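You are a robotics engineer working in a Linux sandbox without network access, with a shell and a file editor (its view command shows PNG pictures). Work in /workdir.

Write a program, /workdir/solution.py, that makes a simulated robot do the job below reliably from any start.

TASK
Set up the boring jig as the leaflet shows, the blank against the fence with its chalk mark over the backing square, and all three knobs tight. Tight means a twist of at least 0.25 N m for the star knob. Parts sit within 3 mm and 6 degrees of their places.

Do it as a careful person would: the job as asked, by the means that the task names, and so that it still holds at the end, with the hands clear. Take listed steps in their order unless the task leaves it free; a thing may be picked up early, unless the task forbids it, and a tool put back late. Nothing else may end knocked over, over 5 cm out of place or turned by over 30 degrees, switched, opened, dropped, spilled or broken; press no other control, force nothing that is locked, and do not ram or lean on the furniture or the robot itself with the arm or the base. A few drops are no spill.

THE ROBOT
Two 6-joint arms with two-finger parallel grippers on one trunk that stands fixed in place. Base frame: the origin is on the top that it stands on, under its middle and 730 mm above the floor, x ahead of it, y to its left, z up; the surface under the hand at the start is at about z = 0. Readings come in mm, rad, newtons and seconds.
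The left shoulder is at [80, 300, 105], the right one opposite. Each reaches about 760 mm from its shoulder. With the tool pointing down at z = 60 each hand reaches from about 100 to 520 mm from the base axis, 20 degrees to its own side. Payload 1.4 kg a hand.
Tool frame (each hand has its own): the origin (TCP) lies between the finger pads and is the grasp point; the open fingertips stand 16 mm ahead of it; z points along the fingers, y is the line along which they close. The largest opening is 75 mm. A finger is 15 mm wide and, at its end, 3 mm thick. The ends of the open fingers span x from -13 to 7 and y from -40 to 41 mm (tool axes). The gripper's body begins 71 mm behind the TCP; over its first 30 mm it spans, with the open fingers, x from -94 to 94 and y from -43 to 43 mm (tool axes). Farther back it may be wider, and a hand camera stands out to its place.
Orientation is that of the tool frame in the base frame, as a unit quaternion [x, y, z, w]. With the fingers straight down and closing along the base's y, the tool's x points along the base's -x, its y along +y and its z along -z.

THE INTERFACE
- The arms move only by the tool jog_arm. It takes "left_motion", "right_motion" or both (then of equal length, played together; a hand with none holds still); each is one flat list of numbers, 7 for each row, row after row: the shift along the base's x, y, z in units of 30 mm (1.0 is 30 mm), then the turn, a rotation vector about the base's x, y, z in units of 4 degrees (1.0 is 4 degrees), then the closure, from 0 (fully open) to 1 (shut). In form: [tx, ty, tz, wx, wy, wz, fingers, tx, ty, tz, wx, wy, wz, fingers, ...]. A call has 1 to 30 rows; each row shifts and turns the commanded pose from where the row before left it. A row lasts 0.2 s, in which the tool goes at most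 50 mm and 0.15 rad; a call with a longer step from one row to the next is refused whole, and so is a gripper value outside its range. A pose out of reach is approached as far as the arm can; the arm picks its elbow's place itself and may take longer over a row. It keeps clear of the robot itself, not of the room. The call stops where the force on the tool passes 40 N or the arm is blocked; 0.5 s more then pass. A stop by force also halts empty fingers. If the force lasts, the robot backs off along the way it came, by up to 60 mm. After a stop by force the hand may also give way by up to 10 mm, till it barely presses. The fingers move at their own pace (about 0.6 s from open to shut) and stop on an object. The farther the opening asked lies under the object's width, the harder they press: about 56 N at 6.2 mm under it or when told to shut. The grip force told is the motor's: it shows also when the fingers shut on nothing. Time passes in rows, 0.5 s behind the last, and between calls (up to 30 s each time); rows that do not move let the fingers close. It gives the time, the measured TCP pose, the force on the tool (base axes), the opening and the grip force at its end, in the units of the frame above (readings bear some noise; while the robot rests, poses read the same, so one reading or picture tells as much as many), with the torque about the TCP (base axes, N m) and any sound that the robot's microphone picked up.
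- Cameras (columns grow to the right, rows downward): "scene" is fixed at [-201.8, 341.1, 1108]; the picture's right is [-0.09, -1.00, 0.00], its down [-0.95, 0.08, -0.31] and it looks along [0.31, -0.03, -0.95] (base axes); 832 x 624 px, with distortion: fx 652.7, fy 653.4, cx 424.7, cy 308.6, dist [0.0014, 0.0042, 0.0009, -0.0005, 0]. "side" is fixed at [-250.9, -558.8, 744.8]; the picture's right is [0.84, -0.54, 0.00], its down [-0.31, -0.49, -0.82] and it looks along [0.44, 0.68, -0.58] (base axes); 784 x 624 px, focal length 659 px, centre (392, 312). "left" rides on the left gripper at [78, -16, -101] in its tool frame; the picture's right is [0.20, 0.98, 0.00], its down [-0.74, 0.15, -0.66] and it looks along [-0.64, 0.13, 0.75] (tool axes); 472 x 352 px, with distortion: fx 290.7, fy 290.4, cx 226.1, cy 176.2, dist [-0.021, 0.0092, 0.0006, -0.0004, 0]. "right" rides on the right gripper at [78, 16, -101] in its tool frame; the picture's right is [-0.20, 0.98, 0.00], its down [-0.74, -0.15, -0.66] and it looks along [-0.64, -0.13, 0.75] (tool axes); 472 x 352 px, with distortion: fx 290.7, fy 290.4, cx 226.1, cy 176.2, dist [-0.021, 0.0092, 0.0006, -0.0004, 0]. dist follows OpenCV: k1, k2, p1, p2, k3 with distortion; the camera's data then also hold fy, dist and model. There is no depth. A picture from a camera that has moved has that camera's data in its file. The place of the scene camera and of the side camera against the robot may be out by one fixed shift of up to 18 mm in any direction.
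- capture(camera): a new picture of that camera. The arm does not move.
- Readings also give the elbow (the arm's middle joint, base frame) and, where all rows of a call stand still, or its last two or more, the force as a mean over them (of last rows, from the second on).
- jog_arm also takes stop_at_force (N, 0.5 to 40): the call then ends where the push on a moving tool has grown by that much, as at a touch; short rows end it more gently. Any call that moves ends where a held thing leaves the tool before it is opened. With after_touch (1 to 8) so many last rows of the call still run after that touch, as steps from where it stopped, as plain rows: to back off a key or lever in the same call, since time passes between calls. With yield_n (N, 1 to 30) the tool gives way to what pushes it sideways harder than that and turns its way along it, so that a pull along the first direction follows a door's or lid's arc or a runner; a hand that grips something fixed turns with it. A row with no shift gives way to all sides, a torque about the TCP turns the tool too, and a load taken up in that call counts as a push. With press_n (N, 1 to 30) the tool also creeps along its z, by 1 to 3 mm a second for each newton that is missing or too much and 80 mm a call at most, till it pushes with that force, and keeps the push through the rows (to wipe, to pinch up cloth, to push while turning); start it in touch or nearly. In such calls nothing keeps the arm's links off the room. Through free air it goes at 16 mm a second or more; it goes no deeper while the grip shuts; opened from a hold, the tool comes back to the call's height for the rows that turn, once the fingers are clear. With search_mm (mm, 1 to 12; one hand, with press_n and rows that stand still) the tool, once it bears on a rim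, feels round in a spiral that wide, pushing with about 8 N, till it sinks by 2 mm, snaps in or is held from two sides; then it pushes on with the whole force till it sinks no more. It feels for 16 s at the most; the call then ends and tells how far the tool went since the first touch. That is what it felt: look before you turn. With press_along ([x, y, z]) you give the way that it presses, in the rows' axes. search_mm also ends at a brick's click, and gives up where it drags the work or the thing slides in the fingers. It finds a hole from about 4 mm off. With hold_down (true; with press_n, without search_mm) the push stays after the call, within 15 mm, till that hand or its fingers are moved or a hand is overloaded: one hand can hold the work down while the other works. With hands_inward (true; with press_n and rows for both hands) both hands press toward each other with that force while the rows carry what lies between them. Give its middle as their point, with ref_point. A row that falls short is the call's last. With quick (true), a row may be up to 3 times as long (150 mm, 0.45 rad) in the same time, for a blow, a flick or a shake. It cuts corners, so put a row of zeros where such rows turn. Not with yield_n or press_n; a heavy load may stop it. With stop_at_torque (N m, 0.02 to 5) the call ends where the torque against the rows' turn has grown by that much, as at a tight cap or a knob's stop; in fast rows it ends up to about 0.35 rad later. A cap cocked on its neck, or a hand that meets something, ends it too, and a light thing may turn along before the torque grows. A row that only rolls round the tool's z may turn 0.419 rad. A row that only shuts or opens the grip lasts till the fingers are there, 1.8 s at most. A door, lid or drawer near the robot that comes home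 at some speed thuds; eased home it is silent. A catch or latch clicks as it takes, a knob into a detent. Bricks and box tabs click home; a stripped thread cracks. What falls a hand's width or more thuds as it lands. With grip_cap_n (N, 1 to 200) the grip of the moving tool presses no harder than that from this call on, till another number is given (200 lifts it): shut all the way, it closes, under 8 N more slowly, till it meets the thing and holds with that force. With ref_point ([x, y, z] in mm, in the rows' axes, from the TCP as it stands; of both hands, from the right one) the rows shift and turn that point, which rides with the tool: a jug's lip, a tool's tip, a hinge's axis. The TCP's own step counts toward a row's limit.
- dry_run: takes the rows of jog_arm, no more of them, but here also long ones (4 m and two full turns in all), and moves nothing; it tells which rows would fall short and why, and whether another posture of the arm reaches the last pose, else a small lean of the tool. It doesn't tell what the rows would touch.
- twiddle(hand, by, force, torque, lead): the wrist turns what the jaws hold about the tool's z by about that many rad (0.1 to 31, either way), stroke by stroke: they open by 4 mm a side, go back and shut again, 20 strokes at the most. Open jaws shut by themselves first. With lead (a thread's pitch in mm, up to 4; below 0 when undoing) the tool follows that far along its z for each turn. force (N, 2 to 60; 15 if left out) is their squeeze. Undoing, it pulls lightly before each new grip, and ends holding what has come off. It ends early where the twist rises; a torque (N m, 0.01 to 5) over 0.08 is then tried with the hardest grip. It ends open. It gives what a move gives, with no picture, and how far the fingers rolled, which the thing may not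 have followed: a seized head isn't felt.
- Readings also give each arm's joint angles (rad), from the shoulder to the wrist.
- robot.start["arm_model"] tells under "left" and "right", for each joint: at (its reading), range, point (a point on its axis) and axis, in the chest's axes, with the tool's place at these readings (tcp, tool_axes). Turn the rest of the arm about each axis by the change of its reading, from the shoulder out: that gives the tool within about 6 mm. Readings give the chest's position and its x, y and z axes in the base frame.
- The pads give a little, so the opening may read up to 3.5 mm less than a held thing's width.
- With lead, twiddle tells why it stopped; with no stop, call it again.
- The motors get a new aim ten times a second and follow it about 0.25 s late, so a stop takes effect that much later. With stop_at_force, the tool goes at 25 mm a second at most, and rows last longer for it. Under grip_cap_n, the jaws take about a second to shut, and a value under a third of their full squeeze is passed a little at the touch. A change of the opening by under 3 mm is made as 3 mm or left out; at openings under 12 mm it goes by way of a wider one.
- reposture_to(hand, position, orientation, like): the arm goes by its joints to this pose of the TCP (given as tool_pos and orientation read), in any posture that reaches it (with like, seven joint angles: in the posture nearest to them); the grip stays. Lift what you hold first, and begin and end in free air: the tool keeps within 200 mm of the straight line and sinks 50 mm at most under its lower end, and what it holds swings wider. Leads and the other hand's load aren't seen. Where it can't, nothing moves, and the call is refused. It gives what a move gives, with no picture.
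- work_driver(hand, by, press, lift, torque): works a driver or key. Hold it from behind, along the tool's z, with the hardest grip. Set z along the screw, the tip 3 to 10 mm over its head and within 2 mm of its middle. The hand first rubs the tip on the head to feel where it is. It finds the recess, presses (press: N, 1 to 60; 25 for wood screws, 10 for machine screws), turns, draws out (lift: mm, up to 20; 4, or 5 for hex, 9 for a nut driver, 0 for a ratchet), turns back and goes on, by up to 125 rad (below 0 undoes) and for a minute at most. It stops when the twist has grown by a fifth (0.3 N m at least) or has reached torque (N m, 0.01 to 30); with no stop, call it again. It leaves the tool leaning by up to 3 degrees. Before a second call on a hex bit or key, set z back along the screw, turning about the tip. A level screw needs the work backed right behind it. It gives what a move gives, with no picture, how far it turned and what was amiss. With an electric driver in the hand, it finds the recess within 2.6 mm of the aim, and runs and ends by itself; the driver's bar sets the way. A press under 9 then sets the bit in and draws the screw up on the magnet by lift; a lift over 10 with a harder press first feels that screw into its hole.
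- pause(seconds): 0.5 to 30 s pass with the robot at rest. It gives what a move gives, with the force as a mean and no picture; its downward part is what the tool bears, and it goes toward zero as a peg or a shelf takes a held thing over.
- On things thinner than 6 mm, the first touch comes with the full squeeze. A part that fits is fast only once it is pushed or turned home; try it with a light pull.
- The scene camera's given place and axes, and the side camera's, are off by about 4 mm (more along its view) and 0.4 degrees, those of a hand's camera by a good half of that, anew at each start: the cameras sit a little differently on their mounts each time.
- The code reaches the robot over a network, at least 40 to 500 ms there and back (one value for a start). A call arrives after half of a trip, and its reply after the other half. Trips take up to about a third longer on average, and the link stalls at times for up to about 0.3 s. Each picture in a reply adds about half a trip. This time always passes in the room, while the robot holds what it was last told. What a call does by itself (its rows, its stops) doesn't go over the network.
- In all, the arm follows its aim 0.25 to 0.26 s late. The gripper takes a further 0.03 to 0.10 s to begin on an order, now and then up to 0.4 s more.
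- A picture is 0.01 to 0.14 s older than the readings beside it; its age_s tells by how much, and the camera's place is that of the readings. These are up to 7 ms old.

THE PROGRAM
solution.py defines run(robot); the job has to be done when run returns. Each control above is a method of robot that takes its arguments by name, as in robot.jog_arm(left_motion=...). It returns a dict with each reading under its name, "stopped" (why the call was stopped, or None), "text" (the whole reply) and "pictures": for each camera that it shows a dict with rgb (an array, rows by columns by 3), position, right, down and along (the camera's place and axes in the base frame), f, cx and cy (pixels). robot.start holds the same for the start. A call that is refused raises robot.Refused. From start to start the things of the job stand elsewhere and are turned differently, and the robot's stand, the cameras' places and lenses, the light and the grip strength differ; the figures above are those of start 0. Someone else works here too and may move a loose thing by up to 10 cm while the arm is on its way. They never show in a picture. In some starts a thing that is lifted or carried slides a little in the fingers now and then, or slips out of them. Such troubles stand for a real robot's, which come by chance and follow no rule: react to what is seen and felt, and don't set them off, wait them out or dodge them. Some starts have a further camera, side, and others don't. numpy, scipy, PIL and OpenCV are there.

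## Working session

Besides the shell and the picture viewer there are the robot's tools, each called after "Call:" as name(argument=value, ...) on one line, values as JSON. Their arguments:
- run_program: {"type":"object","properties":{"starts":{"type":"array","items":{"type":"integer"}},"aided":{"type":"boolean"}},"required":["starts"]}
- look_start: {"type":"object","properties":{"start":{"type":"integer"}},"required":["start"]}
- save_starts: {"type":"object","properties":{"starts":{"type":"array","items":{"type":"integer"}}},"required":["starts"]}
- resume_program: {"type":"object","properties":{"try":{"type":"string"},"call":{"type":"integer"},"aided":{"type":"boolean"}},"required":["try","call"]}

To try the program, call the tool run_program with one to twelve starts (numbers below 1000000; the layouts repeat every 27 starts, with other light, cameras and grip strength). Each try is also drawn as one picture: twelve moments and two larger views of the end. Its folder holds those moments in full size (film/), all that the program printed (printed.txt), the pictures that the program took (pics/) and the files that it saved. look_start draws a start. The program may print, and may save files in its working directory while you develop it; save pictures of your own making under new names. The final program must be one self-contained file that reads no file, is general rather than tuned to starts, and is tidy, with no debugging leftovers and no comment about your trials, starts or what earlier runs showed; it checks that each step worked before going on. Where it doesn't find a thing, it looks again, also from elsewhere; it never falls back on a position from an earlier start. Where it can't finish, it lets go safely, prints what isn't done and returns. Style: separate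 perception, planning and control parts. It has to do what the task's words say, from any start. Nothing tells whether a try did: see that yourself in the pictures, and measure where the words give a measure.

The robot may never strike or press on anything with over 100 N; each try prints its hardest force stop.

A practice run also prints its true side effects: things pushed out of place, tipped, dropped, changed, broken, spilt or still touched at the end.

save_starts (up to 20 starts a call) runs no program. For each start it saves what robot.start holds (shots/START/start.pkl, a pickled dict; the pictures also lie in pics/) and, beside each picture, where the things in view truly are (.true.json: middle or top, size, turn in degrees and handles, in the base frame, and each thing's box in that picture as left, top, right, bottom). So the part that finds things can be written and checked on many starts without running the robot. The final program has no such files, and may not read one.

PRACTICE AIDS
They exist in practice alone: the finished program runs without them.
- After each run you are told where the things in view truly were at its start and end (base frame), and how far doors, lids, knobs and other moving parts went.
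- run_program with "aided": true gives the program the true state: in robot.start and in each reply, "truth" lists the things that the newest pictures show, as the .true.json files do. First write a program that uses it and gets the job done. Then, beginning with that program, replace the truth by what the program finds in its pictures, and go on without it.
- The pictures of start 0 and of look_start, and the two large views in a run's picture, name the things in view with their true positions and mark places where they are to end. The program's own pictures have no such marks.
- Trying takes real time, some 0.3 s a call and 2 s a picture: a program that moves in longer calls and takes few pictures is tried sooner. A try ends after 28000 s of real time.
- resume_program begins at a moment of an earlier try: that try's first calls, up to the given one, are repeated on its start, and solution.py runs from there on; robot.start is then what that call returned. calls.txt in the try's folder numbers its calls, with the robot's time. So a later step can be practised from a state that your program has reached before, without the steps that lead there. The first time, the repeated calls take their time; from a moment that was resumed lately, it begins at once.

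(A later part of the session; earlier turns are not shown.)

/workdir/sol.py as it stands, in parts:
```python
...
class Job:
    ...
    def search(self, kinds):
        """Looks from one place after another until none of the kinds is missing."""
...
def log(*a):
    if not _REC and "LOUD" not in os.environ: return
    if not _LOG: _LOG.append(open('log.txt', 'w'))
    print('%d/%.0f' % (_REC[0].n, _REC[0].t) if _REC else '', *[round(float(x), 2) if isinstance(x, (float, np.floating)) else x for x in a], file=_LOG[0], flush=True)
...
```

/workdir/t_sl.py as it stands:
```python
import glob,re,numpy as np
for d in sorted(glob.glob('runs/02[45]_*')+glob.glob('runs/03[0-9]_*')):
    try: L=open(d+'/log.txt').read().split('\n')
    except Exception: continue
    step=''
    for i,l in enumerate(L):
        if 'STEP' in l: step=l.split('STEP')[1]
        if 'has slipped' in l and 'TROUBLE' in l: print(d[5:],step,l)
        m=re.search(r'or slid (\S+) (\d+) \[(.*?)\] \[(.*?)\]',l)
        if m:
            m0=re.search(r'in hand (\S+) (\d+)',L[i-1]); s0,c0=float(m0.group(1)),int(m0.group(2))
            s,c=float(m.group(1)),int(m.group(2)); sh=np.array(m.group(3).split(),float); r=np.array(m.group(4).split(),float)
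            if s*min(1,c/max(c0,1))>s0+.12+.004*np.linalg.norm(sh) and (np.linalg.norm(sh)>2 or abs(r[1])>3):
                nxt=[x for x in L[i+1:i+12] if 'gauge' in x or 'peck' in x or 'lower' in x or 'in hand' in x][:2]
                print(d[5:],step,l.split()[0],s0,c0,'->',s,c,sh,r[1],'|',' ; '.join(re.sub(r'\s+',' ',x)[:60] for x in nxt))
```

```bash
cd /workdir; cat src/7_eyes.py; cat build.py
```

```text
# ======================================================================================
# Perception: keeping the world up to date
# ======================================================================================

STOCK = {BOARD: 1, FENCE: 1, BLANK: 1, HOLDER: 1, BAR: 1, SQUARE: 1, HEEL: 1, KNOB: 3, PIN: 2, WASHER: 2}
FACING_ROBOT = (-110 * DEG, -70 * DEG)


def yaw_of(T):
    return np.arctan2(T[1, 0], T[0, 0])


def levelled(T, z):
    return pose(rot_z(yaw_of(T)), (*T[:2, 3], z))


def resting(kind, leeway=30):
    """The prior of a thing at rest; a small thing's size in a picture tells its height too poorly to count."""
    return belief((.15, .15, leeway), (leeway, leeway, 0.15 if kind is WASHER else 1.5 if kind.shape.radius > 45 else 0.6))


def detect(view, kind, centre, radius, count, others=(), floor=0., rest=0, yaws=None, prior=None):
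    """Sightings of a kind in one of its rests within a radius of a place, the best first."""
    found = []
    rest, prior = kind.rests[rest], resting(kind) if prior is None else prior
    for score, T in best_matches(view, kind, resting_poses(kind, rest, centre, floor, yaws), radius, count, others):
        if score > 0.25:
            near = (yaw_of(T) - 0.12, yaw_of(T) + 0.12) if kind.shape.radius > 40 and kind is not BLANK else yaws
            poses = resting_poses(kind, rest, T[:3, 3], floor, near)
            starts = [best_matches(view, kind, poses, 4 * search_cell(kind) + 6, 1, others, by_colour)[0][1]
                      for by_colour in (1., 0.15)]  # a shadow can pass for a part of the thing by its colour
            starts = starts if np.abs(starts[0] - starts[1]).max() > 1e-6 else starts[:1]
            found.append(max((confirm(view, kind, T, prior, others) for T in starts), key=lambda seen: seen.merit))
    return sorted(found, key=lambda sighting: -sighting.merit)


class Eyes:
    """Takes pictures and keeps the world in step with them."""

    def __init__(self, robot, arms, world):
        self.robot, self.arms, self.world = robot, arms, world
        self.fixed_cameras = [name for name in ("scene", "side") if name in robot.start["pictures"]]
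        self.corrections = {}
        self.bench_colours = {}
        self.glimpses = []  # sightings that were too weak to count

    def picture(self, camera):
        return self.robot.capture(camera=camera)["pictures"][camera]

    def balance(self, camera, view):
        big = [solid for thing in self.world.things if thing.kind.shape.radius > 45 for solid in thing.solids()[:1]]
        colour = bench_colour(view, big + self.world.walls)
        if colour is not None:
            self.bench_colours[camera] = colour
        view.bench_colour = self.bench_colours.get(camera, log_colour(view.tone).mean((0, 1)))

    def hide_arm(self, view, arm):
        frames, margin = arm.model.frames(arm.joints), 4 if arm.model.calibrated else 12
        view.hide_balls(arm_balls(frames, arm.sign), margin)
        view.hide_solids([solid.moved(frames[6]) for solid in finger_solids(arm.opening) + [PALM]], margin + 4)

    def fixed_view(self, camera, picture=None):
        picture = picture or self.picture(camera)
        view = View(picture, self.corrections.get(camera, np.eye(4)) @ camera_pose(picture))
        for arm in self.arms:
            self.hide_arm(view, arm)
        view.hide_solids(STAND, 8)
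        self.balance(camera, view)
        return view

    def shot(self, arm):
        picture = self.picture(arm.side)
        return Shot(picture, arm.joints, arm.opening, inverse(arm.read_pose) @ camera_pose(picture))

    def hand_view(self, arm, shot=None):
        shot = shot or self.shot(arm)
        tool = arm.model.tool(shot.joints)
        view = View(shot.picture, tool @ arm.model.mount)
        view.hide_solids([solid.moved(tool) for solid in finger_solids(shot.opening) + [PALM]], 0.7)
        view.hide_solids(STAND, 0)
        self.balance(arm.side, view)
        return view

    def register(self, camera, view, seen):
        """Corrects a fixed camera's pose so that the base seen in it falls on the known base."""
        correction = self.world.base.T @ inverse(seen)
        self.corrections[camera] = correction @ self.corrections.get(camera, np.eye(4))
        view.T = correction @ view.T

    def base_in(self, view, near=None, radius=45):
        """The base as a fixed camera sees it, or None."""
        centre, radius = ((280, 150), (180, 600)) if near is None else (near[:3, 3], radius)
        found = detect(view, BASE, centre, radius, 5 if np.max(radius) > 50 else 1, self.world.fitted(), BASE_FEET,
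                       yaws=FACING_ROBOT, prior=belief((.05, .05, 30), (30, 30, 10)))
        return found[0].T if found and found[0].merit > 0.6 and found[0].support > 0.45 else None

    def find_leaflet(self, views):
        base, others = self.world.base.T, self.world.base.solids()[:1]
        found = [sighting for view in views
                 for sighting in detect(view, LEAFLET, base[:3, 3] + (310, 0, 0), (80, 170), 4, others, LEAFLET_FOOT,
                                        1, FACING_ROBOT, belief((.05, .05, 30), (30, 30, 1)))]
        best = max(found, key=lambda sighting: sighting.support * min(1, 0.5 + sighting.share), default=None)
        if best:
            log('leaflet', best.support, best.share, show(best.T))  #DEV
            self.world.things = [thing for thing in self.world.things if thing.kind is not LEAFLET]
            self.world.things.append(Thing(LEAFLET, best.T))

    def note(self, kind, sighting):
        """Enters a sighting as a new loose thing, or as news of one that was known there."""
        same = self.world.known_at(kind, sighting.T)
        if any(thing.seat is not None or thing.merit > sighting.merit for thing in same):
            return
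        thing = same[0] if same else Thing(kind, sighting.T)
        thing.T, thing.merit = sighting.T, sighting.merit
        self.world.things += [] if same else [thing]
        for spare in sorted(self.world.loose(kind), key=lambda thing: -thing.merit)[self.wanted(kind):]:
            self.world.forget(spare)
        self.world.forget_within(thing)

    def wanted(self, kind):
        return STOCK[kind] - sum(thing.kind is kind and thing.seat is not None for thing in self.world.things)

    def missing(self):
        return [kind for kind in STOCK if len(self.world.loose(kind)) < self.wanted(kind)]

    def search_on(self, view, kind, floor, at, radius, count, rest=0, prior=None, sought=None):
        """Sightings of a kind on the top at one height; what is known for sure is not taken for it."""
        world = self.world
        ground = BASE if floor > COLLAR_TOP else BOARD if floor > 0 else None
        sure = [thing for thing in world.things if thing is not sought and (
            thing.seat is not None or (thing.kind not in (ground, HOLDER) and thing.merit > 0.8
                                       and thing.kind.shape.radius > kind.shape.radius))]
        others = [solid for thing in sure for solid in thing.solids() if thing.seat is None or solid.high[2] > floor + 2.5]
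        if ground is BASE:
            view = view.without(world.jig())
        return [sighting for sighting in detect(view, kind, at, radius, count, others, floor, rest, prior=prior)
                if kind is BOARD or -3 < floor - world.floors(sighting.T[:3, 3], 5)[0] < 12
                or floor == 0 and len(world.floors(sighting.T[:3, 3], -5)) == 1]

    def scan(self, view, kinds, centre=None, radius=(310, 480), thorough=False):
        """Looks all over a picture for things of some kinds; if thorough, in every rest and on every top."""
        world = self.world
        centre = world.base.T[:3, 3] + (0, 30, 0) if centre is None else centre
        for kind in kinds:
            boards = [board.T[:3, 3] for board in world.loose(BOARD)]
            places = [(0., centre, radius)] if thorough or kind is not WASHER else []
            places += [(COLLAR_TOP, at, 85) for at in boards if kind is WASHER]
            places += [(BOARD_TOP, at, 85) for at in boards if kind is KNOB or (thorough and kind.shape.radius < 70)]
            places += [(BASE_HEIGHT, world.base.T[:3, 3], (90, 150))] if thorough and kind not in (BOARD, HOLDER) else []
            places += [(world.floors(top.T[:3, 3])[0], top.T[:3, 3], (25, 140)) for top in world.jig()
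                       if thorough and top.kind is FENCE and kind.shape.radius < 30]
            for rest, place in itertools.product(range(len(kind.rests) if thorough else 1), places):
                for sighting in self.search_on(view, kind, *place, STOCK[kind] + 2, rest):
                    if sighting.merit > (0.6 if thorough and sighting.support < 0.54 else 0.45):
                        self.note(kind, sighting)
                    elif thorough and sighting.merit > 0.25:
                        self.glimpses.append(sighting)

    def hints(self, count=4):
        """The places of the best glimpses that no known thing accounts for."""
        places = [thing.T[:3, 3] for thing in self.world.things if thing.kind.shape.radius < 45]
        known = len(places)
        for glimpse in sorted(self.glimpses, key=lambda glimpse: -glimpse.merit):
            if all(np.linalg.norm(glimpse.T[:3, 3] - place) > 25 for place in places):
                places.append(glimpse.T[:3, 3])
        return places[known:known + count]

    def unseen(self, view, places):
        """Of some places on the bench, those at which a small thing would not show whole in a view."""
        probes = (places[:, None] + np.array([(0, 0, 36), *raised(circle(15, sides=4), 1)])).reshape(-1, 3)
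        shown = view.shows(view.pixels(probes)) & (view.depth(probes) > 50)
        for thing in self.world.things:
            if thing.kind.shape.radius > 60:
                shown &= ~thing.solids()[0].hides(view.eye, probes)
        return places[~shown.reshape(-1, 5).all(1)]

    def blockers(self, thing):
        """The solids that may hide a thing's edges; the base hides what is sunk into it."""
        solids = [solid for other in self.world.things if other is not thing and other.kind is not BASE
                  and (other.kind is not WASHER or thing.kind is not FENCE) for solid in other.solids()]
        if thing.seat is not None and thing.kind in (SQUARE, PIN, HEEL):
            solids.append(self.world.base.solids()[0].moved(pose(at=-UP * 0.5)))
        return solids

    def jig_support(self, view, fit, hidden_by):
        """How well a picture bears out a fit of the base; small details count as much as its long edges."""
        world, move = self.world, fit.T @ inverse(self.world.base.T)
        parts = [(fit, 80)]
        for thing in world.jig():
            others = [solid.moved(move) for solid in self.blockers(thing)] + hidden_by
            shape, play = (BASE_DETAILS, 0.1) if thing is world.base else (thing.kind.shape, 0.3)
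            if thing.kind not in (KNOB, WASHER):
                parts.append((fit_shape([view], shape, move @ thing.T, belief((.02,) * 3, (play,) * 3), others, (2, 2)),
                              120 if thing is world.base else 30))
        weights = [min(part.count, most) for part, most in parts]
        return np.dot([part.support for part, _ in parts], weights) / max(sum(weights), 120)

    def track_base(self, view, hidden_by=()):
        """Fits the base in a hand camera's picture; it stays where it was unless a place nearby is clearly better."""
        world, hidden_by = self.world, list(hidden_by)
        level = levelled(world.base.T, BASE_HEIGHT)

        def fitted_from(start):
            others = [solid.moved(start @ inverse(level)) for solid in world.fitted()]
            others += world.solids(*world.jig()) + hidden_by
            fit = fit_shape([view], BASE.shape, start, belief((.4, .4, 2), (4, 4, 1.2)), others, (7, 5, 3, 2, 2),
                            levelled(start, BASE_HEIGHT))
            return self.jig_support(view, fit, hidden_by), fit

        support, fit = fitted_from(level)
        log('  base', support, fit.support, fit.count, np.r_[(fit.T - world.base.T)[:3, 3], np.degrees(turn_of(fit.T[:3, :3] @ rot_z(np.pi / 2)))])  #DEV
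        for spread in (6, 13, 3):
            if spread == 3 or support < 0.55:
                starts = [shifted(levelled(fit.T, BASE_HEIGHT), (*shift, 0)) for shift in circle(spread, sides=8)]
                other = max(map(fitted_from, starts), key=lambda option: option[0])
                if other[0] > support + 0.05:
                    support, fit = other
                    log('  or base', support, fit.support, fit.count, np.r_[(fit.T - world.base.T)[:3, 3], np.degrees(turn_of(fit.T[:3, :3] @ rot_z(np.pi / 2)))])  #DEV
        self.last = support  #DEV
        found = support > (0.33 if distance(fit.T, world.base.T) < 2.5 else 0.46)
        if found:
            world.set_base(fit.T)
        return found

    def first_base_fit(self, view, rough):
        """Fits the base in the picture of a hand whose pose is still in doubt."""
        base, others = self.world.base.T, self.world.fitted()
        prior = belief((4, 4, 10), (40, 40, 20))
        doubts = [(0, 0, 0)]
        if rough:
            doubts = itertools.product((0, -4 * DEG, 4 * DEG), (0, -4 * DEG, 4 * DEG), (0, -14, 14))
        fits, camera = [], view.T
        for roll, pitch, height in doubts:
            view.T = nudged(camera, np.array([roll, pitch, 0, 0, 0, height]))
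            poses = resting_poses(BASE, BASE.rests[0], base[:3, 3], BASE_FEET, (yaw_of(base) - 0.1, yaw_of(base) + 0.1))
            T = best_matches(view, BASE, poses, 60 if rough else 24)[0][1]
            moved = [solid.moved(T @ inverse(base)) for solid in others]
            fit = fit_shape([view], BASE.shape, T, prior, moved, (12, 9, 6, 4, 3, 2, 2))
            fits.append((view.T, fit))
            if fit.support > 0.62 and fit.count > 200:
                break
        else:
            view.T = camera
            fits.append((camera, fit_shape([view], BASE.shape, base, prior, others, (9, 6, 4, 3, 2, 2))))
        return max(fits, key=lambda pair: pair[1].support * min(1, pair[1].count / 200))

    def calibrate(self, arm, shots):
        """Fits an arm's model to its pictures of the base; tells whether enough of them showed it."""
        world = self.world
        first = not any(other.model.calibrated for other in self.arms)
        start = levelled(world.base.T, BASE_HEIGHT)
        freedom = np.array([15, 15, 0.5 * DEG]) if first else np.array([0.5, 0.5, 0.1 * DEG])
        arm.model.mount = camera_mount(shots)
        sightings = {}
        for i in list(range(len(shots))) * 2:
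            if i not in sightings:
                used, fit = self.first_base_fit(self.hand_view(arm, shots[i]), rough=len(sightings) < 3)
                log('  calibration view', i, fit.support, fit.count, show(fit.T))  #DEV
                if fit.support > 0.5 and fit.count > 100:
                    sightings[i] = (shots[i].joints, used, fit)
                    base, misses = arm.model.calibrate(list(sightings.values()), start, freedom)
                    if len(sightings) > 2 and misses.max() > 6:
                        del sightings[list(sightings)[misses.argmax()]]
                        base, _ = arm.model.calibrate(list(sightings.values()), start, freedom)
                    world.set_base(base)
        keep('calibration_' + arm.side, [(q, used, fit.T, fit.information) for q, used, fit in sightings.values()], arm.model.mount, world.base.T)  #DEV
        correction = world.base.T @ inverse(start)
        for thing in world.things:
            if thing is not world.base and thing.seat is None:
                thing.T = correction @ thing.T
        self.corrections = {camera: correction @ T for camera, T in self.corrections.items()}
        arm.model.calibrated = len(sightings) >= 4
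        return arm.model.calibrated

    def examine(self, view, thing, radius):
        """The best sighting of a loose thing near where it is thought to be, in any of its rests, or None."""
        kind, at = thing.kind, thing.T[:3, 3]
        floors = self.world.floors(at, radius)
        if kind is WASHER and BOARD_TOP in floors:
            floors = [COLLAR_TOP] + floors
        prior = belief((12, 12, 30), (30, 30, 2)) if kind is KNOB else resting(kind)
        alike = [thing.T, thing.T @ pose(rot_z(np.pi))] if kind is BLANK else [thing.T]
        fitted = self.world.fitted()
        found = [confirm(view, kind, T, prior, fitted) for T in alike]
        for rest in range(len(kind.rests)):
            for floor in floors:
                found += [seen for seen in self.search_on(view, kind, floor, at, radius, 1 + (radius > 40), rest, prior, thing)
                          if set(self.world.known_at(kind, seen.T)) <= {thing}]
            found.sort(key=lambda seen: -seen.merit - 0.1 * (abs(seen.T[2, 3] - at[2]) < 4)
                       - 0.1 * (kind is HEEL and abs(seen.T[2, 2]) > 0.9))  # it looks much the same on its side
            if found[0].merit > 0.85 and found[0].support > 0.6:
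                break
        log('  examine', kind.name, np.array([(s.merit, s.support, s.contrast) for s in found[:2]]).ravel(), np.r_[difference(nearest_alike(kind, found[0].T, thing.T), thing.T)[3:], np.degrees(difference(nearest_alike(kind, found[0].T, thing.T), thing.T)[:3])] if found else '')  #DEV
        if kind in (FENCE, BLANK, BAR):
            found = [confirm(view, kind, slid_lengthwise(view, kind, found[0].T, thing.T, fitted), prior, fitted)]
            log('  slid', found[0].merit, found[0].support, found[0].contrast, found[0].share, (found[0].T - thing.T)[:3, 3])  #DEV
        for seen in found:
            if seen.merit > 0.4 and seen.support > (0.3 if seen.contrast > 0.5 else 0.42):
                return seen
            if distance(seen.T, thing.T) < 8 and seen.support > 0.47 and seen.contrast > 0.1:  # as wood on wood is
                return seen
        return None

    def study(self, view, thing):
        """Updates a loose thing and its neighbours from a close view; tells whether the thing showed."""
        sighting = self.examine(view, thing, 18) or self.examine(view, thing, 110)
        snap(view, 'study', [(thing.kind.shape, sighting.T if sighting else thing.T)])  #DEV
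        if sighting is None:
            return False
        thing.T = tidied(thing.kind, sighting.T)
        for other in self.world.things:
            if (other is not thing and other.seat is None and other.kind in STOCK
                    and min(solid.gap(apply(thing.T, thing.kind.points)).min() for solid in other.solids()) < 45):
                sighting = self.examine(view, other, 14)
                if sighting and sighting.support > 0.56:
                    stayed = in_place(nearest_alike(other.kind, sighting.T, other.T), other.T, 15, 15)
                    other.T = tidied(other.kind, sighting.T) if sighting.share > (0.3 if stayed else 0.75) else other.T
        return True

    def in_hand(self, view, arm):
        """Fits the held thing: close to where it was in the fingers, unless the picture shows that it has slid."""
        tool, shape = arm.tool, arm.load.kind.shape
        expected, axes = tool @ arm.held, tool[:3, :3]
        view = view.without(self.world.jig(), [solid.moved(expected) for solid in shape.solids])
        fit = fit_shape([view], shape, expected, belief((.3, .5, .3), (.5, .3, .4), axes), reaches=(4, 3, 2, 2))
        log('  in hand', fit.support, fit.count, axes.T @ difference(fit.T, expected)[3:], np.degrees(axes.T @ difference(fit.T, expected)[:3]))  #DEV
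        if fit.support > 0.58 and distance(fit.T, expected) < 1:
            return fit

        def worth(option):
            return option.support * min(1, option.count / max(fit.count, 1))

        def unlikeliness(option):
            return 0.3 * np.linalg.norm(difference(option.T, expected)[:3]) + 0.004 * distance(option.T, expected)

        outs = [out for out in (0, -3, 3, 7, 11, 15, 19) if arm.load_points[:, 2].min() + out < 17]
        starts = [tool @ nudged(arm.held, np.array([0, tilt * DEG, 0, aside, 0, out]))
                  for aside, out, tilt in itertools.product((0, -4, 4, -9, 9), outs, (0, -7, 7, -16, 16))
                  if abs(aside) < 0.4 * shape.radius]
        slid = max((fit_shape([view], shape, start, belief((.4, 5, .4), (2, .3, 2), axes), reaches=(6, 4, 2.5, 2, 2))
                    for start in starts), key=lambda option: worth(option) - unlikeliness(option), default=fit)
        log('  or slid', slid.support, slid.count, axes.T @ difference(slid.T, expected)[3:], np.degrees(axes.T @ difference(slid.T, expected)[:3]))  #DEV
        return slid if worth(slid) - unlikeliness(slid) > fit.support + 0.12 else fit

    def seen_at(self, view, part):
        """A fit of a part at or near its seat, with no support if it is not there; None if the view cannot tell."""
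        kind, others = part.kind, self.blockers(part)
        seated = fit_shape([view], kind.shape, part.T, belief((.3, .3, 2), (1, 1, .4)), others)
        if seated.count < 30:
            return None
        starts = [shifted(part.T, shift) for shift in ((0, 0, 0), (0, 0, 6), *raised(circle(5, sides=6), 2))]
        free = max((fit_shape([view], kind.shape, T, belief((4, 4, 10), (5, 5, 3)), others) for T in starts),
                   key=lambda fit: fit.support * min(1, fit.count / seated.count))
        free.T = nearest_alike(kind, free.T, part.T)
        log('  seen', kind.name, seated.support, seated.count, difference(seated.T, part.T)[3:], 'free', free.support, difference(free.T, part.T)[3:], np.degrees(difference(free.T, part.T)[:3]))  #DEV
        if free.support > max(seated.support + 0.22, 0.55) and free.T[2, 3] > part.T[2, 3] - 2:
            return free
        return Fit(nearest_alike(kind, seated.T, part.T), seated.support if seated.support > 0.3 else 0.)
import glob,sys,re,base64,zlib
final='final' in sys.argv
parts=[f for f in sorted(glob.glob('/workdir/src/*.py'))]
text='\n\n'.join(open(f).read().rstrip('\n')+'\n' for f in parts)
dev=text+'\n\n'+open('/workdir/dev_tail.py').read()
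open('/workdir/sol.py','w').write(dev)
extra=[a for a in sys.argv[1:] if a.endswith('.py')]
if final: out=''.join(l.replace('#FINAL ','') for l in text.splitlines(True) if not l.rstrip().endswith('#DEV'))
else:
    out=dev+''.join('\n\n'+open(f).read() for f in extra)
    for a in sys.argv[1:]:
        if a.endswith('.pkl'): out+='\nSTATE=%r\n'%base64.b64encode(zlib.compress(open(a,'rb').read()))
        elif '=' in a: out+='\n'+a+'\n'
compile(out,'solution.py','exec')
if 'offline' not in sys.argv: open('/workdir/solution.py','w').write(out)
print(len(out.splitlines()),'lines')
```

```bash
cd /workdir; cat > t_tq.py <<'E'
import glob,re,sys
import numpy as np
rows=[]
for f in sorted(glob.glob('runs/03[01]_*/log.txt'))+sorted(glob.glob('runs/025_*/log.txt')):
    cur=None
    for l in open(f):
        if ' wrench ' in l: cur=[]; rows.append((f[5:17],l.split('wrench')[1].strip(),cur))
        m=re.search(r'swing (\w+) (\S+) (\S+) \[.*\] (\S+) (\S+)',l)
        if m and cur is not None: cur.append((m[1]=='True',float(m[2]),float(m[3]),float(m[4]),float(m[5])))
out=[]
for f,w,c in rows:
    if not c: continue
    hold=[x for x in c if x[4]<46]
    free=[x[3] for x in hold if x[0] and x[2]<hold[-1][2]-0.4]
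    tw=[x[3] for x in hold]
    out.append((np.median(free) if free else np.nan,max(free) if free else np.nan,max(tw),hold[-1][2]))
    if not(free) or max(free)>0.2 or max(tw)>0.8 or abs(hold[-1][2]-4.3)>0.5: print(f,w,np.round(out[-1],2),np.round(tw[-7:],2))
out=np.array(out); print(len(out)); print(np.nanpercentile(out,[0,5,50,95,100],axis=0).round(2))
E
python3 t_tq.py; grep -n "swing" runs/031_start219/log.txt | sed -n 14,40p | cut -c1-140; python3 t_sl.py 2>/dev/null | tail -40
```

```text
030_start189 left 0 [-160.   80.] [0.11 0.16 0.9  5.21] [ 0.13  0.15 -0.13  0.4   0.49  0.9   0.  ]
030_start189 left 0 [-30. 210.] [0.12 0.16 0.76 5.22] [ 0.14  0.12 -0.21  0.39  0.54  0.76  0.16]
030_start189 left 0 [-80. 170.] [0.12 0.16 0.69 5.28] [ 0.09  0.17 -0.15  0.36  0.54  0.69  0.15]
030_start190 left 0 [-40. 200.] [0.11 0.14 0.66 5.21] [ 0.14  0.14 -0.06  0.38  0.48  0.66 -0.07]
030_start190 right 0 [-30. 200.] [0.12 0.14 0.67 5.22] [-0.04  0.11 -0.13  0.29  0.67  0.64  0.17]
030_start190 right 0 [-10. 230.] [0.1  0.13 0.7  5.3 ] [ 0.28 -0.15  0.41  0.62  0.58  0.7  -0.07]
030_start194 left 0 [-50. 190.] [0.11 0.25 0.66 5.22] [ 0.07  0.01 -0.14  0.53  0.56  0.66  0.16]
030_start194 right 0 [-20. 220.] [0.13 0.17 0.69 5.23] [ 0.11 -0.16  0.36  0.57  0.58  0.69  0.21]
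030_start194 right 0 [-60. 180.] [0.11 0.13 0.61 5.23] [ 0.07  0.13 -0.08  0.41  0.56  0.61 -0.03]
030_start200 left 0 [-30. 210.] [0.12 0.18 0.77 5.2 ] [ 0.09  0.13  0.09 -0.11  0.44  0.77  0.  ]
030_start200 left 0 [-30. 210.] [0.1  0.15 0.66 5.22] [ 0.1   0.15 -0.12  0.42  0.59  0.66  0.01]
030_start200 left 0 [-80. 170.] [0.12 0.14 0.72 5.29] [ 0.12  0.43 -0.27  0.37  0.57  0.72  0.27]
030_start202 left 0 [-30. 200.] [0.11 0.14 0.8  5.24] [ 0.09  0.14 -0.07  0.55  0.6   0.8   0.18]
030_start202 right 0 [-30. 200.] [0.11 0.13 0.69 5.23] [ 0.11  0.1  -0.08  0.45  0.58  0.69  0.21]
030_start202 right 0 [-10. 230.] [0.09 0.12 0.79 5.28] [ 0.09  0.28 -0.19  0.41  0.67  0.79 -0.03]
030_start205 left 0 [-20. 210.] [0.09 0.12 0.83 5.23] [ 0.06  0.04 -0.1   0.34  0.56  0.83  0.13]
030_start205 right 0 [-20. 220.] [0.12 0.16 0.97 5.24] [ 0.15 -0.12  0.43  0.51  0.59  0.97  0.15]
030_start207 left 0 [-10. 230.] [0.12 0.15 0.85 5.23] [ 0.12  0.14  0.55 -0.28  0.71  0.85  0.18]
030_start207 left 0 [-40. 190.] [0.1  0.13 0.76 5.23] [ 0.07  0.18 -0.05  0.64  0.58  0.76  0.27]
030_start207 left 0 [-50. 190.] [0.1  0.17 0.66 5.3 ] [ 0.17 -0.21  0.38  0.37  0.66  0.61  0.12]
030_start208 left 0 [-60. 180.] [0.13 0.15 0.63 5.2 ] [ 0.04  0.15  0.09 -0.13  0.45  0.63  0.02]
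030_start208 left 0 [-40. 200.] [0.13 0.15 0.78 5.21] [ 0.15  0.07 -0.19  0.39  0.78  0.69  0.06]
030_start208 left 0 [-40. 200.] [0.12 0.16 0.66 5.25] [ 0.12  0.13  0.16 -0.06  0.45  0.66 -0.15]
030_start209 left 0 [-30. 210.] [0.12 0.14 0.71 5.21] [ 0.03  0.12 -0.14  0.37  0.69  0.71 -0.03]
030_start209 left 12 [-150.   30.] [0.11 0.12 0.72 5.2 ] [ 0.09 -0.01  0.09 -0.1   0.44  0.72 -0.02]
030_start209 left 0 [-10. 230.] [0.1  0.11 0.63 5.24] [ 0.1   0.    0.34 -0.28  0.59  0.63 -0.3 ]
030_start210 left 0 [-10. 230.] [0.1  0.15 0.74 5.23] [ 0.12  0.15  0.62 -0.24  0.46  0.74  0.07]
030_start210 left 0 [-40. 190.] [0.11 0.13 0.65 5.22] [ 0.11  0.13  0.12 -0.15  0.65  0.63  0.03]
030_start210 left 0 [-50. 190.] [0.1  0.12 0.62 5.27] [ 0.08  0.08 -0.17  0.52  0.49  0.62 -0.27]
030_start212 left 0 [-50. 190.] [0.08 0.15 0.67 5.22] [ 0.15  0.03 -0.12  0.61  0.6   0.67  0.16]
030_start212 left 0 [-30. 210.] [0.1  0.13 0.62 5.22] [ 0.09  0.07 -0.13  0.53  0.56  0.62  0.14]
030_start212 left 0 [-30. 220.] [0.08 0.13 0.63 5.22] [ 0.11  0.08  0.06 -0.07  0.49  0.63 -0.14]
030_start214 left 0 [-60. 180.] [0.11 0.14 0.86 5.21] [ 0.1   0.12 -0.12  0.4   0.57  0.86  0.07]
030_start214 left 0 [-40. 200.] [0.12 0.12 0.86 5.21] [ 0.12  0.12 -0.17  0.59  0.44  0.86  0.04]
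030_start214 left 0 [-40. 200.] [0.11 0.13 0.69 5.24] [ 0.12  0.07 -0.15  0.44  0.54  0.69 -0.17]
031_start218 left 0 [-30. 210.] [0.08 0.13 0.75 5.21] [ 0.06  0.06 -0.16  0.46  0.59  0.75 -0.12]
031_start218 left 0 [-10. 220.] [0.11 0.16 0.68 5.23] [ 0.16  0.14 -0.09  0.43  0.51  0.68  0.16]
031_start218 left 0 [-60. 190.] [0.1  0.13 0.87 5.28] [-0.1   0.34  0.62  0.58  0.59  0.87  0.14]
031_start219 left 0 [-10. 220.] [0.1  0.13 0.71 5.2 ] [ 0.07  0.07  0.08 -0.1   0.5   0.71  0.09]
031_start219 left 0 [-50. 180.] [0.12 0.14 0.76 5.21] [ 0.12  0.06  0.07 -0.04  0.54  0.76  0.08]
031_start219 left 0 [-30. 210.] [0.12 0.13 0.64 5.26] [ 0.11 -0.14  0.26  0.37  0.63  0.64  0.1 ]
031_start220 left 0 [-10. 230.] [0.11 0.13 0.72 5.23] [ 0.11  0.13  0.34 -0.25  0.72  0.69  0.06]
031_start220 left 0 [-40. 190.] [0.11 0.15 0.64 5.21] [ 0.11  0.11  0.1  -0.04  0.45  0.64  0.12]
031_start220 left 0 [-50. 190.] [0.12 0.17 0.64 5.28] [ 0.11  0.09  0.05  0.46  0.48  0.64 -0.18]
031_start222 left 0 [-10. 230.] [0.11 0.17 0.64 5.21] [0.12 0.17 0.03 0.   0.58 0.64 0.11]
031_start222 left 12 [-20. 180.] [0.1  0.14 0.66 5.23] [ 0.14  0.08 -0.09  0.34  0.62  0.66  0.15]
031_start222 left 0 [-40. 200.] [0.09 0.15 0.67 5.27] [-0.11  0.47  0.42  0.51  0.6   0.67  0.3 ]
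031_start223 left 0 [-10. 220.] [0.1  0.17 0.79 5.23] [ 0.08  0.08 -0.08  0.39  0.57  0.79  0.11]
031_start223 left 0 [-50. 190.] [0.11 0.13 0.65 5.22] [ 0.11  0.13 -0.12  0.41  0.53  0.65  0.11]
031_start223 left 0 [-30. 210.] [0.12 0.14 0.75 5.28] [-0.14  0.36  0.56  0.5   0.51  0.75  0.24]
031_start224 left 0 [-40. 200.] [0.12 0.15 0.72 5.21] [ 0.08  0.15 -0.1   0.45  0.54  0.72 -0.02]
031_start224 right 0 [-30. 210.] [0.11 0.13 0.94 5.22] [ 0.13  0.11 -0.05  0.41  0.59  0.94  0.13]
031_start224 right 0 [-10. 230.] [0.11 0.15 0.74 5.28] [ 0.05  0.19 -0.09  0.67  0.58  0.74 -0.04]
031_start225 left 0 [-30. 200.] [0.09 0.15 0.63 5.21] [ 0.15  0.1   0.12 -0.09  0.45  0.63  0.09]
031_start225 right 0 [-30. 210.] [0.08 0.1  0.69 5.21] [ 0.08  0.09 -0.17  0.41  0.67  0.69 -0.17]
031_start225 right 0 [-10. 230.] [0.1  0.13 0.76 5.3 ] [ 0.22 -0.15  0.33  0.54  0.58  0.76  0.15]
031_start226 left 0 [-40. 200.] [0.11 0.15 0.91 5.22] [ 0.1   0.08 -0.14  0.39  0.6   0.91  0.  ]
031_start226 right 0 [-30. 210.] [0.12 0.15 0.64 5.19] [ 0.1   0.15  0.13 -0.14  0.56  0.64 -0.1 ]
031_start226 right 0 [-10. 230.] [0.11 0.13 0.66 5.28] [ 0.09  0.23 -0.08  0.32  0.49  0.66  0.14]
031_start228 left 0 [-40. 190.] [0.1  0.15 0.73 5.22] [ 0.09  0.09 -0.06  0.32  0.67  0.73  0.13]
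031_start228 left 0 [-30. 210.] [0.11 0.13 0.88 5.21] [ 0.08  0.13 -0.16  0.33  0.55  0.88  0.01]
031_start228 left 0 [-30. 220.] [0.1  0.13 0.72 5.24] [ 0.09  0.13 -0.18  0.39  0.48  0.72 -0.14]
031_start230 left 0 [-40. 190.] [0.11 0.16 0.7  5.24] [ 0.14  0.1  -0.17  0.41  0.59  0.7   0.08]
031_start230 right 0 [-20. 220.] [0.09 0.11 0.72 5.23] [ 0.07 -0.06  0.48  0.57  0.53  0.72  0.17]
031_start230 right 0 [-60. 180.] [0.11 0.13 0.8  5.29] [ 0.11 -0.19  0.41  0.39  0.6   0.8   0.  ]
031_start231 left 0 [-50. 180.] [0.1  0.14 0.7  5.2 ] [ 0.1   0.12  0.17 -0.12  0.51  0.7   0.04]
031_start231 left 0 [-30. 200.] [0.11 0.13 0.7  5.21] [ 0.11  0.11  0.12 -0.12  0.5   0.7  -0.01]
031_start231 left 0 [-30. 210.] [0.11 0.13 0.61 5.28] [ 0.11  0.05  0.38 -0.3   0.56  0.61  0.07]
031_start233 left 0 [-30. 210.] [0.1  0.15 0.68 5.21] [ 0.1   0.1  -0.19  0.52  0.44  0.68 -0.08]
031_start233 right 0 [-20. 220.] [0.08 0.1  0.67 5.2 ] [ 0.1   0.08  0.07 -0.08  0.47  0.67 -0.13]
031_start233 left 0 [-60. 180.] [0.1  0.14 0.67 5.24] [ 0.14  0.14 -0.08  0.38  0.6   0.67 -0.12]
025_start166 left 0 [-10. 230.] [0.11 0.15 0.83 5.23] [ 0.08  0.11  0.65 -0.42  0.69  0.83  0.14]
025_start166 left 0 [-40. 190.] [0.12 0.14 0.75 5.21] [0.07 0.12 0.15 0.02 0.45 0.75 0.07]
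025_start166 left 0 [-50. 190.] [0.12 0.15 0.74 5.27] [-0.09  0.15 -0.09  0.58  0.49  0.74 -0.07]
025_start167 left 0 [-40. 190.] [0.11 0.14 0.91 5.22] [ 0.13  0.09 -0.11  0.4   0.59  0.91  0.22]
025_start167 right 0 [-20. 220.] [0.11 0.13 0.72 5.23] [ 0.1  -0.1   0.39  0.57  0.59  0.72  0.25]
025_start167 right 0 [-60. 180.] [0.12 0.15 0.74 5.26] [ 0.09 -0.1   0.54  0.4   0.73  0.74  0.07]
025_start170 left 0 [-40. 200.] [0.14 0.15 0.86 5.21] [ 0.14  0.1  -0.15  0.46  0.52  0.86 -0.04]
025_start170 right 0 [-30. 210.] [0.13 0.15 0.68 5.22] [ 0.14 -0.04 -0.17  0.34  0.63  0.68  0.  ]
025_start170 right 0 [-10. 230.] [0.12 0.15 0.65 5.28] [ 0.15  0.16 -0.09  0.44  0.55  0.65 -0.02]
025_start171 left 0 [-30. 200.] [0.11 0.14 0.76 5.21] [ 0.1   0.08  0.09 -0.04  0.45  0.76  0.09]
025_start171 right 0 [-30. 210.] [0.08 0.11 0.82 5.21] [ 0.09  0.07 -0.09  0.47  0.54  0.82 -0.09]
025_start171 right 0 [-10. 230.] [0.1  0.13 0.63 5.29] [ 0.1   0.18 -0.11  0.4   0.54  0.63  0.16]
025_start177 left 0 [-60. 180.] [0.09 0.14 0.85 5.23] [ 0.09 -0.08  0.39  0.49  0.6   0.85  0.13]
025_start177 left 0 [-30. 200.] [0.12 0.14 0.77 5.21] [ 0.11  0.11  0.11 -0.05  0.43  0.77  0.05]
025_start177 left 0 [-30. 210.] [0.12 0.14 0.76 5.28] [ 0.1   0.14  0.53 -0.16  0.52  0.76  0.02]
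025_start179 left 0 [-30. 210.] [0.1  0.14 0.76 5.21] [ 0.08  0.06 -0.18  0.38  0.66  0.76  0.01]
025_start179 right 0 [-20. 220.] [0.09 0.11 0.64 5.22] [ 0.09  0.08 -0.11  0.41  0.63  0.64  0.01]
025_start179 left 0 [-60. 180.] [0.11 0.12 0.74 5.25] [ 0.12 -0.11  0.39  0.61  0.58  0.74  0.  ]
025_start181 left 0 [-60. 180.] [0.12 0.16 0.97 5.23] [ 0.08 -0.07  0.38  0.41  0.83  0.97  0.13]
025_start181 left 0 [-40. 200.] [0.12 0.16 0.8  5.22] [ 0.12  0.16 -0.08  0.39  0.64  0.8   0.13]
025_start183 left 0 [-10. 230.] [0.09 0.12 0.8  5.22] [0.12 0.03 0.09 0.03 0.51 0.8  0.26]
025_start183 left 0 [-40. 190.] [0.09 0.12 0.78 5.22] [ 0.11  0.04 -0.02  0.6   0.59  0.78  0.21]
025_start184 left 0 [-10. 230.] [0.1  0.14 0.68 5.23] [ 0.1   0.06  0.55 -0.16  0.61  0.68  0.1 ]
025_start184 left 0 [-40. 190.] [0.13 0.18 0.72 5.23] [ 0.13  0.1  -0.02  0.42  0.64  0.72  0.14]
025_start184 left 0 [-50. 190.] [0.09 0.11 0.69 5.27] [ 0.09  0.09 -0.1   0.47  0.55  0.69 -0.01]
025_start187 left 0 [-60. 180.] [0.1  0.14 0.92 5.21] [ 0.09  0.09 -0.09  0.36  0.63  0.92  0.03]
025_start187 left 0 [-40. 200.] [0.08 0.13 0.88 5.22] [ 0.13  0.08 -0.1   0.38  0.67  0.88 -0.05]
025_start188 left 0 [-40. 200.] [0.11 0.13 0.61 5.21] [ 0.11  0.08 -0.06  0.4   0.52  0.61 -0.02]
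025_start188 left 0 [-30. 210.] [0.11 0.14 0.75 5.22] [ 0.1   0.11 -0.08  0.42  0.67  0.75  0.  ]
025_start188 left 0 [-80. 170.] [0.11 0.14 0.75 5.26] [ 0.14  0.11  0.42 -0.29  0.65  0.75  0.  ]
101
[[0.08 0.1  0.61 5.19]
 [0.08 0.11 0.63 5.2 ]
 [0.11 0.14 0.72 5.22]
 [0.13 0.17 0.91 5.29]
 [0.14 0.25 0.97 5.3 ]]
195:201/503     swing True -10.0 3.53 [-0.08  2.12 -5.98] 0.13 36.7
196:203/510     swing True 170.0 3.53 [ 3.21 -2.61 -6.01] -0.04 55.6
197:205/517     swing True -10.0 4.03 [ 0.27  1.55 -6.78] 0.07 36.9
198:207/524     swing True 170.0 4.03 [ 2.19 -2.59 -7.58] -0.04 55.9
199:209/531     swing True -10.0 4.53 [-0.05  1.89 -7.37] 0.07 36.7
200:211/538     swing True 170.0 4.53 [ 2.35 -3.64 -7.53] -0.11 55.6
201:213/546     swing True -10.0 5.03 [-0.05  2.29 -7.94] 0.08 36.7
202:215/552     swing True 170.0 5.03 [ 1.7  -2.41 -7.74] -0.08 55.6
204:217/557     swing False 116.75 5.18 [-0.62 -1.95 -8.57] -0.1 36.9
205:218/558     swing True 109.75 5.2 [-0.63 -2.82 -8.23] 0.5 36.9
206:219/559     swing True 102.75 5.21 [-0.32 -2.32 -8.1 ] 0.71 36.9
207:220/560     swing True 106.75 5.2 [-0.42 -2.63 -8.12] 0.09 36.9
251:275/667     swing True 180.0 0.0 [ 1.02 -3.25  0.12] -0.09 55.4
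252:277/676     swing True -50.0 0.64 [ 1.15  1.46 -0.72] 0.07 36.4
253:279/682     swing True 130.0 0.64 [ 1.06 -3.72 -1.36] -0.07 56.4
254:281/690     swing True -50.0 1.14 [ 2.17  1.48 -1.83] 0.11 36.4
255:283/696     swing True 130.0 1.14 [ 0.98 -3.61 -2.22] -0.09 56.4
256:285/703     swing True -50.0 1.64 [ 1.97  1.67 -2.51] 0.12 36.7
257:287/710     swing True 130.0 1.64 [ 0.64 -3.34 -2.36] -0.08 55.6
258:289/717     swing True -50.0 2.14 [ 2.3   1.89 -3.32] 0.09 36.7
259:291/723     swing True 130.0 2.14 [ 0.67 -3.26 -2.87] 0.03 55.6
260:293/730     swing True -50.0 2.64 [ 1.99  1.75 -3.53] 0.13 36.7
261:295/737     swing True 130.0 2.64 [ 0.49 -2.72 -4.02] 0.03 55.6
262:297/744     swing True -50.0 3.14 [ 2.32  1.37 -5.05] 0.14 36.9
263:299/751     swing True 130.0 3.14 [-0.47 -4.46 -5.12] -0.06 55.9
264:301/758     swing True -50.0 3.64 [ 2.86  2.93 -5.59] 0.13 36.9
265:303/765     swing True 130.0 3.64 [ 0.49 -2.96 -5.15] 0.07 55.9
030_start190  left stop pin 413/1044 0.4 74 -> 0.55 75 [ 0.99  0.42 -2.81] -0.12 | 415/1050 gauge [ 1.57 -1.47 -0.69] [-0.4 0.1 1.5] ; 420/1060 peck (0, 0, 0) [ 2.76 -2.52 0.08] [ 0.1 -0.2 2. ]
030_start190  right stop pin 456/1139 0.34 54 -> 0.58 54 [-2.91 -0.19  3.33] -0.65 | 458/1146 gauge [-0.02 0.09 -3.98] [-0.5 -0.4 1.4] ; 459/1149 gauge [ 0.02 0.11 -4.19] [-1.6 -1.2 2.7]
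030_start194  left washer 111/256 0.39 42 -> 0.63 50 [0.27 0.15 1.32] 11.61 | 113/262 gauge [ 0.85 0.05 -1.84] [-0.2 -0.2 2.3] ; 119/271 peck (0, 0, 0) [ 1.07 -0.36 0.11] [ 0.5 -0.4 3.9]
030_start200  right stop pin 332/833 0.45 50 -> 0.7 52 [-2.15  0.47  2.43] -1.01 | 334/840 gauge [-0.17 -0.46 -3.56] [ 0. -0.6 2.1] ; 335/842 gauge [-0.05 -0.02 -3.85] [-2.2 -1.4 6.6]
030_start202  backing square 100/249 0.51 125 -> 0.68 127 [-2.72  0.03  3.54] -1.55 | 102/257 gauge [ 0.21 -0.06 -3.51] [0. 0.6 0.4] ; 103/259 gauge [ 0.39 -0.34 -3.8 ] [-0.6 0.3 2.1]
030_start202  right washer 232/543 0.44 53 -> 0.6 52 [ 0.27  0.03 -2.84] 1.52 | 236/559 in hand 0.59 52 [-0.02 0.04 -0.01] [-0.21 0. 0.15] ; 238/566 gauge [ 0.95 -0.67 0.04] [-0.5 1.6 0.9]
030_start205  right stop pin 396/1022 0.42 55 -> 0.73 53 [-2.71  0.24  2.92] -0.77 | 398/1029 gauge [ 1.23 0.43 -3.26] [-0.2 0.6 0.7] ; 399/1031 gauge [ 0.73 0.14 -3.4 ] [ 0.2 -1.3 3.9]
030_start205  heel block 449/1104 0.37 93 -> 0.63 85 [-2.32 -0.15 -5.56] -18.31 | 450/1108 lower [-1.64 0.37 33.56] [ 2. 2.6 13.8]
030_start207  left stop pin 314/759 0.4 51 -> 0.54 52 [-3.05  0.28  2.48] -1.37 | 316/765 gauge [-0.19 -0.44 0.37] [-0.9 0.8 5. ] ; 322/776 peck (0, 0, 0) [ 0.21 -0.09 -7.22] [-0.1 0.3 0. ]
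030_start207  right stop pin 346/812 0.5 52 -> 0.68 54 [-1.93  0.36  2.13] -0.2 | 348/818 gauge [ 0.39 0.21 -3.43] [ 0.8 -0.7 3.9] ; 349/820 gauge [ 0.22 0.32 -3.73] [ 0.1 -0.5 4.9]
030_start208  left stop pin 309/738 0.43 45 -> 0.57 48 [-2.84  0.1   3.01] 0.39 | 311/744 gauge [-1.54 1.32 0.67] [-3.1 -0.3 4.5] ; 316/752 peck (0, 0, 0) [-0.06 0.29 -6.41] [-1. 0. -0.2]
030_start209  blank 463/1098 0.4 321 -> 0.63 329 [ 1.13 -0.08  2.79] 2.92 | 466/1106 peck (0, 0, 0) [-0.09 0.67 -7.56] [ 0.7 -0.9 -1.6] ; 467/1109 lower [-0.28 0.68 4.62] [-0.2 1.5 -0.7]
030_start212  left washer 84/207 0.33 51 -> 0.63 47 [ 1.83 -0.   -1.87] 0.82 | 86/213 gauge [ 0.68 -0.21 1.4 ] [-0.3 -0.8 4.5] ; 90/219 peck (0, 0, 0) [ 1.09 0.06 -4.3 ] [ 0.8 -0.6 0.6]
030_start214  fence 72/198 TROUBLE the fence has slipped
030_start214  left stop pin 338/879 0.35 44 -> 0.57 45 [-1.93  0.25  1.53] -3.39 | 340/886 gauge [ 0.54 -0.5 -2.41] [-0.4 -0.5 2.2] ; 345/896 peck (0, 0, 0) [ 0.34 -1.32 -6.09] [-0.7 0. 1.2]
030_start214  heel block 445/1044 0.56 54 -> 0.8 54 [-2.31  0.25  3.49] 0.93 | 447/1051 gauge [ 0.58 0.91 -1.61] [-0.3 -0.2 4.2] ; 453/1063 peck (0, 0, 0) [-0.06 0.43 -3.91] [ 0.9 -0.3 3.2]
030_start214  blank 471/1105 0.38 319 -> 0.61 335 [ 1.23 -0.08  2.79] 3.35 | 476/1120 peck (0, 0, 0) [-0.51 0.89 -7.13] [ 0.1 -1.7 -1.7] ; 477/1122 lower [0.03 0.06 4.6 ] [-0.5 0.1 -2. ]
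031_start218  left stop pin 386/918 0.64 55 -> 0.78 57 [-1.93  0.26  2.18] -0.77 | 388/924 gauge [ 0.32 1.47 -1.14] [-0.5 1. 4.1] ; 392/931 peck (0, 0, 0) [ 0.26 0.06 -6.5 ] [1. 0.2 0.7]
031_start218  right stop pin 411/970 0.52 54 -> 0.7 54 [-2.27  0.22  1.98] -0.77 | 413/976 gauge [ 0.53 -1.13 -2.18] [-0.9 -0.1 2.5] ; 417/983 peck (0, 0, 0) [ 0.27 0.01 -6.38] [-0.4 -0.5 -0.7]
031_start219  right washer 114/281 0.27 50 -> 0.49 49 [-0.05  0.04 -2.58] -1.41 | 116/288 gauge [-0.01 0.26 -0.25] [-0.9 -1.2 2.5] ; 120/294 peck (0, 0, 0) [ 0.18 -0.09 -5.13] [0. 0.7 1.6]
031_start219  left stop pin 335/844 0.56 50 -> 0.77 51 [-2.02  0.31  1.98] -0.81 | 337/850 gauge [ 0.1 0.53 -3.28] [0.9 1.2 1.6] ; 338/853 gauge [-0.09 0.4 -3.54] [-0.3 2. 3.8]
031_start220  blank 436/1017 0.35 344 -> 0.56 338 [-0.59 -0.05 -1.32] -4.16 | 441/1030 peck (0, 0, 0) [ 0.46 -0.44 -8.29] [ 0.5 0.4 -1.4] ; 442/1032 lower [0.34 0.01 2.85] [-0.4 0.5 -0.5]
031_start222  left stop pin 351/998 0.43 45 -> 0.59 51 [-2.44  0.25  3.46] -1.29 | 353/1004 gauge [ 1.08 -0.79 -2.29] [-1.1 0.3 2.9] ; 359/1015 peck (0, 0, 0) [-0.03 -0.11 -6.74] [ 0.6 -0.9 0.4]
031_start223  clamp bar 589/1268 0.3 149 -> 0.72 181 [0.   0.28 5.73] -0.43 | 591/1275 gauge [ 0.8 0.35 -1.01] [ 0.5 -1.5 3.8] ; 597/1286 peck (0, 0, 0) [ 0.02 -0.44 -7.4 ] [-1.3 0.2 -1.7]
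031_start224  blank 516/1115 0.29 275 -> 0.73 278 [1.08 0.01 2.73] -1.09 | 522/1129 peck (0, 0, 0) [-0.34 0.37 -6.22] [-1.1 0.1 -1.6] ; 523/1131 lower [ 0.08 -0.1 6.37] [-0.5 -0.7 -1. ]
031_start225  heel block 459/1069 0.42 58 -> 0.84 59 [-0.71 -0.43  0.9 ] -4.77 | 462/1076 in hand 0.75 94 [-0.08 -0.26 0.06] [ 0.12 -0.03 0.1 ; 463/1079 lower [ 0.27 -0.99 4.42] [-0.2 -0.9 -0.1]
031_start226  left stop pin 330/835 0.34 44 -> 0.68 44 [-1.53  0.45  3.45] -0.48 | 332/842 gauge [-1.16 0.19 -2.48] [ 0.8 -1.4 1.9] ; 337/850 peck (0, 0, 0) [ 0.44 -0.18 -7.81] [ 0.2 -1.5 0.8]
031_start226  clamp bar 485/1148 TROUBLE the clamp bar has slipped
031_start228  left washer 97/235 0.38 54 -> 0.54 52 [ 1.77  0.19 -0.96] 0.24 | 99/241 gauge [-0.37 -0.52 0.99] [-0.1 -1.1 4.4] ; 104/249 peck (0, 0, 0) [-0.28 0.11 -7.13] [-0.2 -0.7 0.7]
031_start228  left stop pin 310/745 0.27 47 -> 0.52 55 [-4.91  0.51  6.45] 6.13 | 312/751 gauge [ 0.83 -0.27 -5.18] [-0.5 0.3 1. ] ; 313/753 gauge [ 0.83 0.03 -5.38] [0.8 0.1 4.5]
031_start228  left stop pin 332/783 0.25 52 -> 0.53 56 [-3.82  0.49  5.47] -0.33 | 334/789 gauge [-0.08 0.66 -5.12] [ 0.5 -0.1 2.3] ; 335/791 gauge [-0.33 0.76 -5.31] [-3.7 -2.4 2.4]
031_start228  right stop pin 380/876 0.42 61 -> 0.61 60 [-2.54  0.37  3.13] -0.68 | 382/883 gauge [ 1.07 0.02 -3.73] [ 0.7 -0.6 2.3] ; 383/885 gauge [ 1.03 0.13 -3.91] [ 0.9 -1.1 4.6]
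031_start228  heel block 432/968 0.67 58 -> 0.86 59 [-1.61  0.39  2.16] -0.25 | 434/974 gauge [ 1.25 -0.28 -2.4 ] [ 0.6 -0.8 3.5] ; 439/982 peck (0, 0, 0) [ 0.5 0.52 -4.04] [-0.6 -0.8 3.5]
031_start230  right stop pin 432/943 0.56 53 -> 0.69 53 [-0.99  0.3   1.72] -0.37 | 434/949 gauge [ 0.68 -1.06 -2.54] [ 0.5 -1.7 1.4] ; 441/961 peck (0, 0, 0) [ 0.01 -0.11 -6.03] [-0.2 1.7 0. ]
031_start231  left stop pin 325/872 0.3 36 -> 0.48 47 [-3.4   0.19  5.22] 0.01 | 327/880 gauge [ 0.92 0.14 -3.54] [-0.7 0.1 1.4] ; 328/883 gauge [ 0.81 -0.28 -3.68] [-0.1 -0.4 5.4]
031_start231  blank 441/1152 0.23 320 -> 0.57 331 [ 2.02 -0.2   1.61] 0.2 | 447/1168 peck (0, 0, 0) [-0.3 0.91 -6.59] [-0.3 -0.8 -1.7] ; 448/1171 lower [ 0.11 -0.39 5.95] [-0.7 -0.1 -0.1]
031_start233  backing square 109/299 0.57 119 -> 0.71 121 [-1.41  0.46  1.97] -0.54 | 111/306 gauge [ 1.13 -0.84 -2.2 ] [ 0.9 -2. 2.1] ; 116/315 peck (0, 0, 0) [ 1.4 -0.97 -0.89] [ 0.6 -1.7 4.7]
031_start233  right washer 204/519 0.42 51 -> 0.6 48 [ 1.72 -0.11 -1.08] -0.1 | 206/525 gauge [ 0.27 -0.99 1.08] [ 0.9 -0.6 2.3] ; 211/535 peck (0, 0, 0) [ 0.42 0.49 -9.31] [ 0. 0.6 -1.1]
031_start233  left stop pin 417/1098 0.29 45 -> 0.6 49 [-1.69  0.12  3.66] -0.83 | 419/1105 gauge [ 0.64 -0.61 -3.36] [-0.4 -0.1 2.5] ; 420/1108 gauge [ 0.43 -0.59 -3.65] [-0.8 0.1 4.2]
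031_start233  right stop pin 446/1163 0.48 53 -> 0.72 55 [-2.22  0.31  2.39] -0.76 | 448/1170 gauge [ 1.13 0.51 -3.37] [ 0.4 -0.9 1.9] ; 449/1172 gauge [ 0.73 0.4 -3.69] [ 0.7 -0.9 5.4]
```

```bash
cd /workdir; cat >> t_tq.py <<'E'
print('----')
P=[];E=[]
n={}
for f,w,c in rows:
    n[f]=n.get(f,0)+1
    if not c or n[f]>2: continue
    hold=[x for x in c if x[4]<46]
    P+=[(x[2],x[3]) for x in hold[:-1] if x[0] and x[2]>5.1]; E.append(hold[-2][2])
P=np.array(P)
for t in np.unique(P[:,0]): 
    s=P[P[:,0]==t,1]; print(t,len(s),s.mean().round(2),s.std().round(2),'ends',E.count(t))
E
python3 t_tq.py | sed -n '/----/,$p'
```

```text
----
5.11 9 0.11 0.04 ends 0
5.14 2 0.12 0.05 ends 0
5.18 7 0.42 0.06 ends 0
5.19 39 0.44 0.08 ends 0
5.2 29 0.48 0.09 ends 0
5.21 37 0.6 0.09 ends 6
5.22 34 0.67 0.11 ends 15
5.23 31 0.72 0.1 ends 27
5.24 18 0.76 0.09 ends 18
5.25 4 0.79 0.11 ends 4
```

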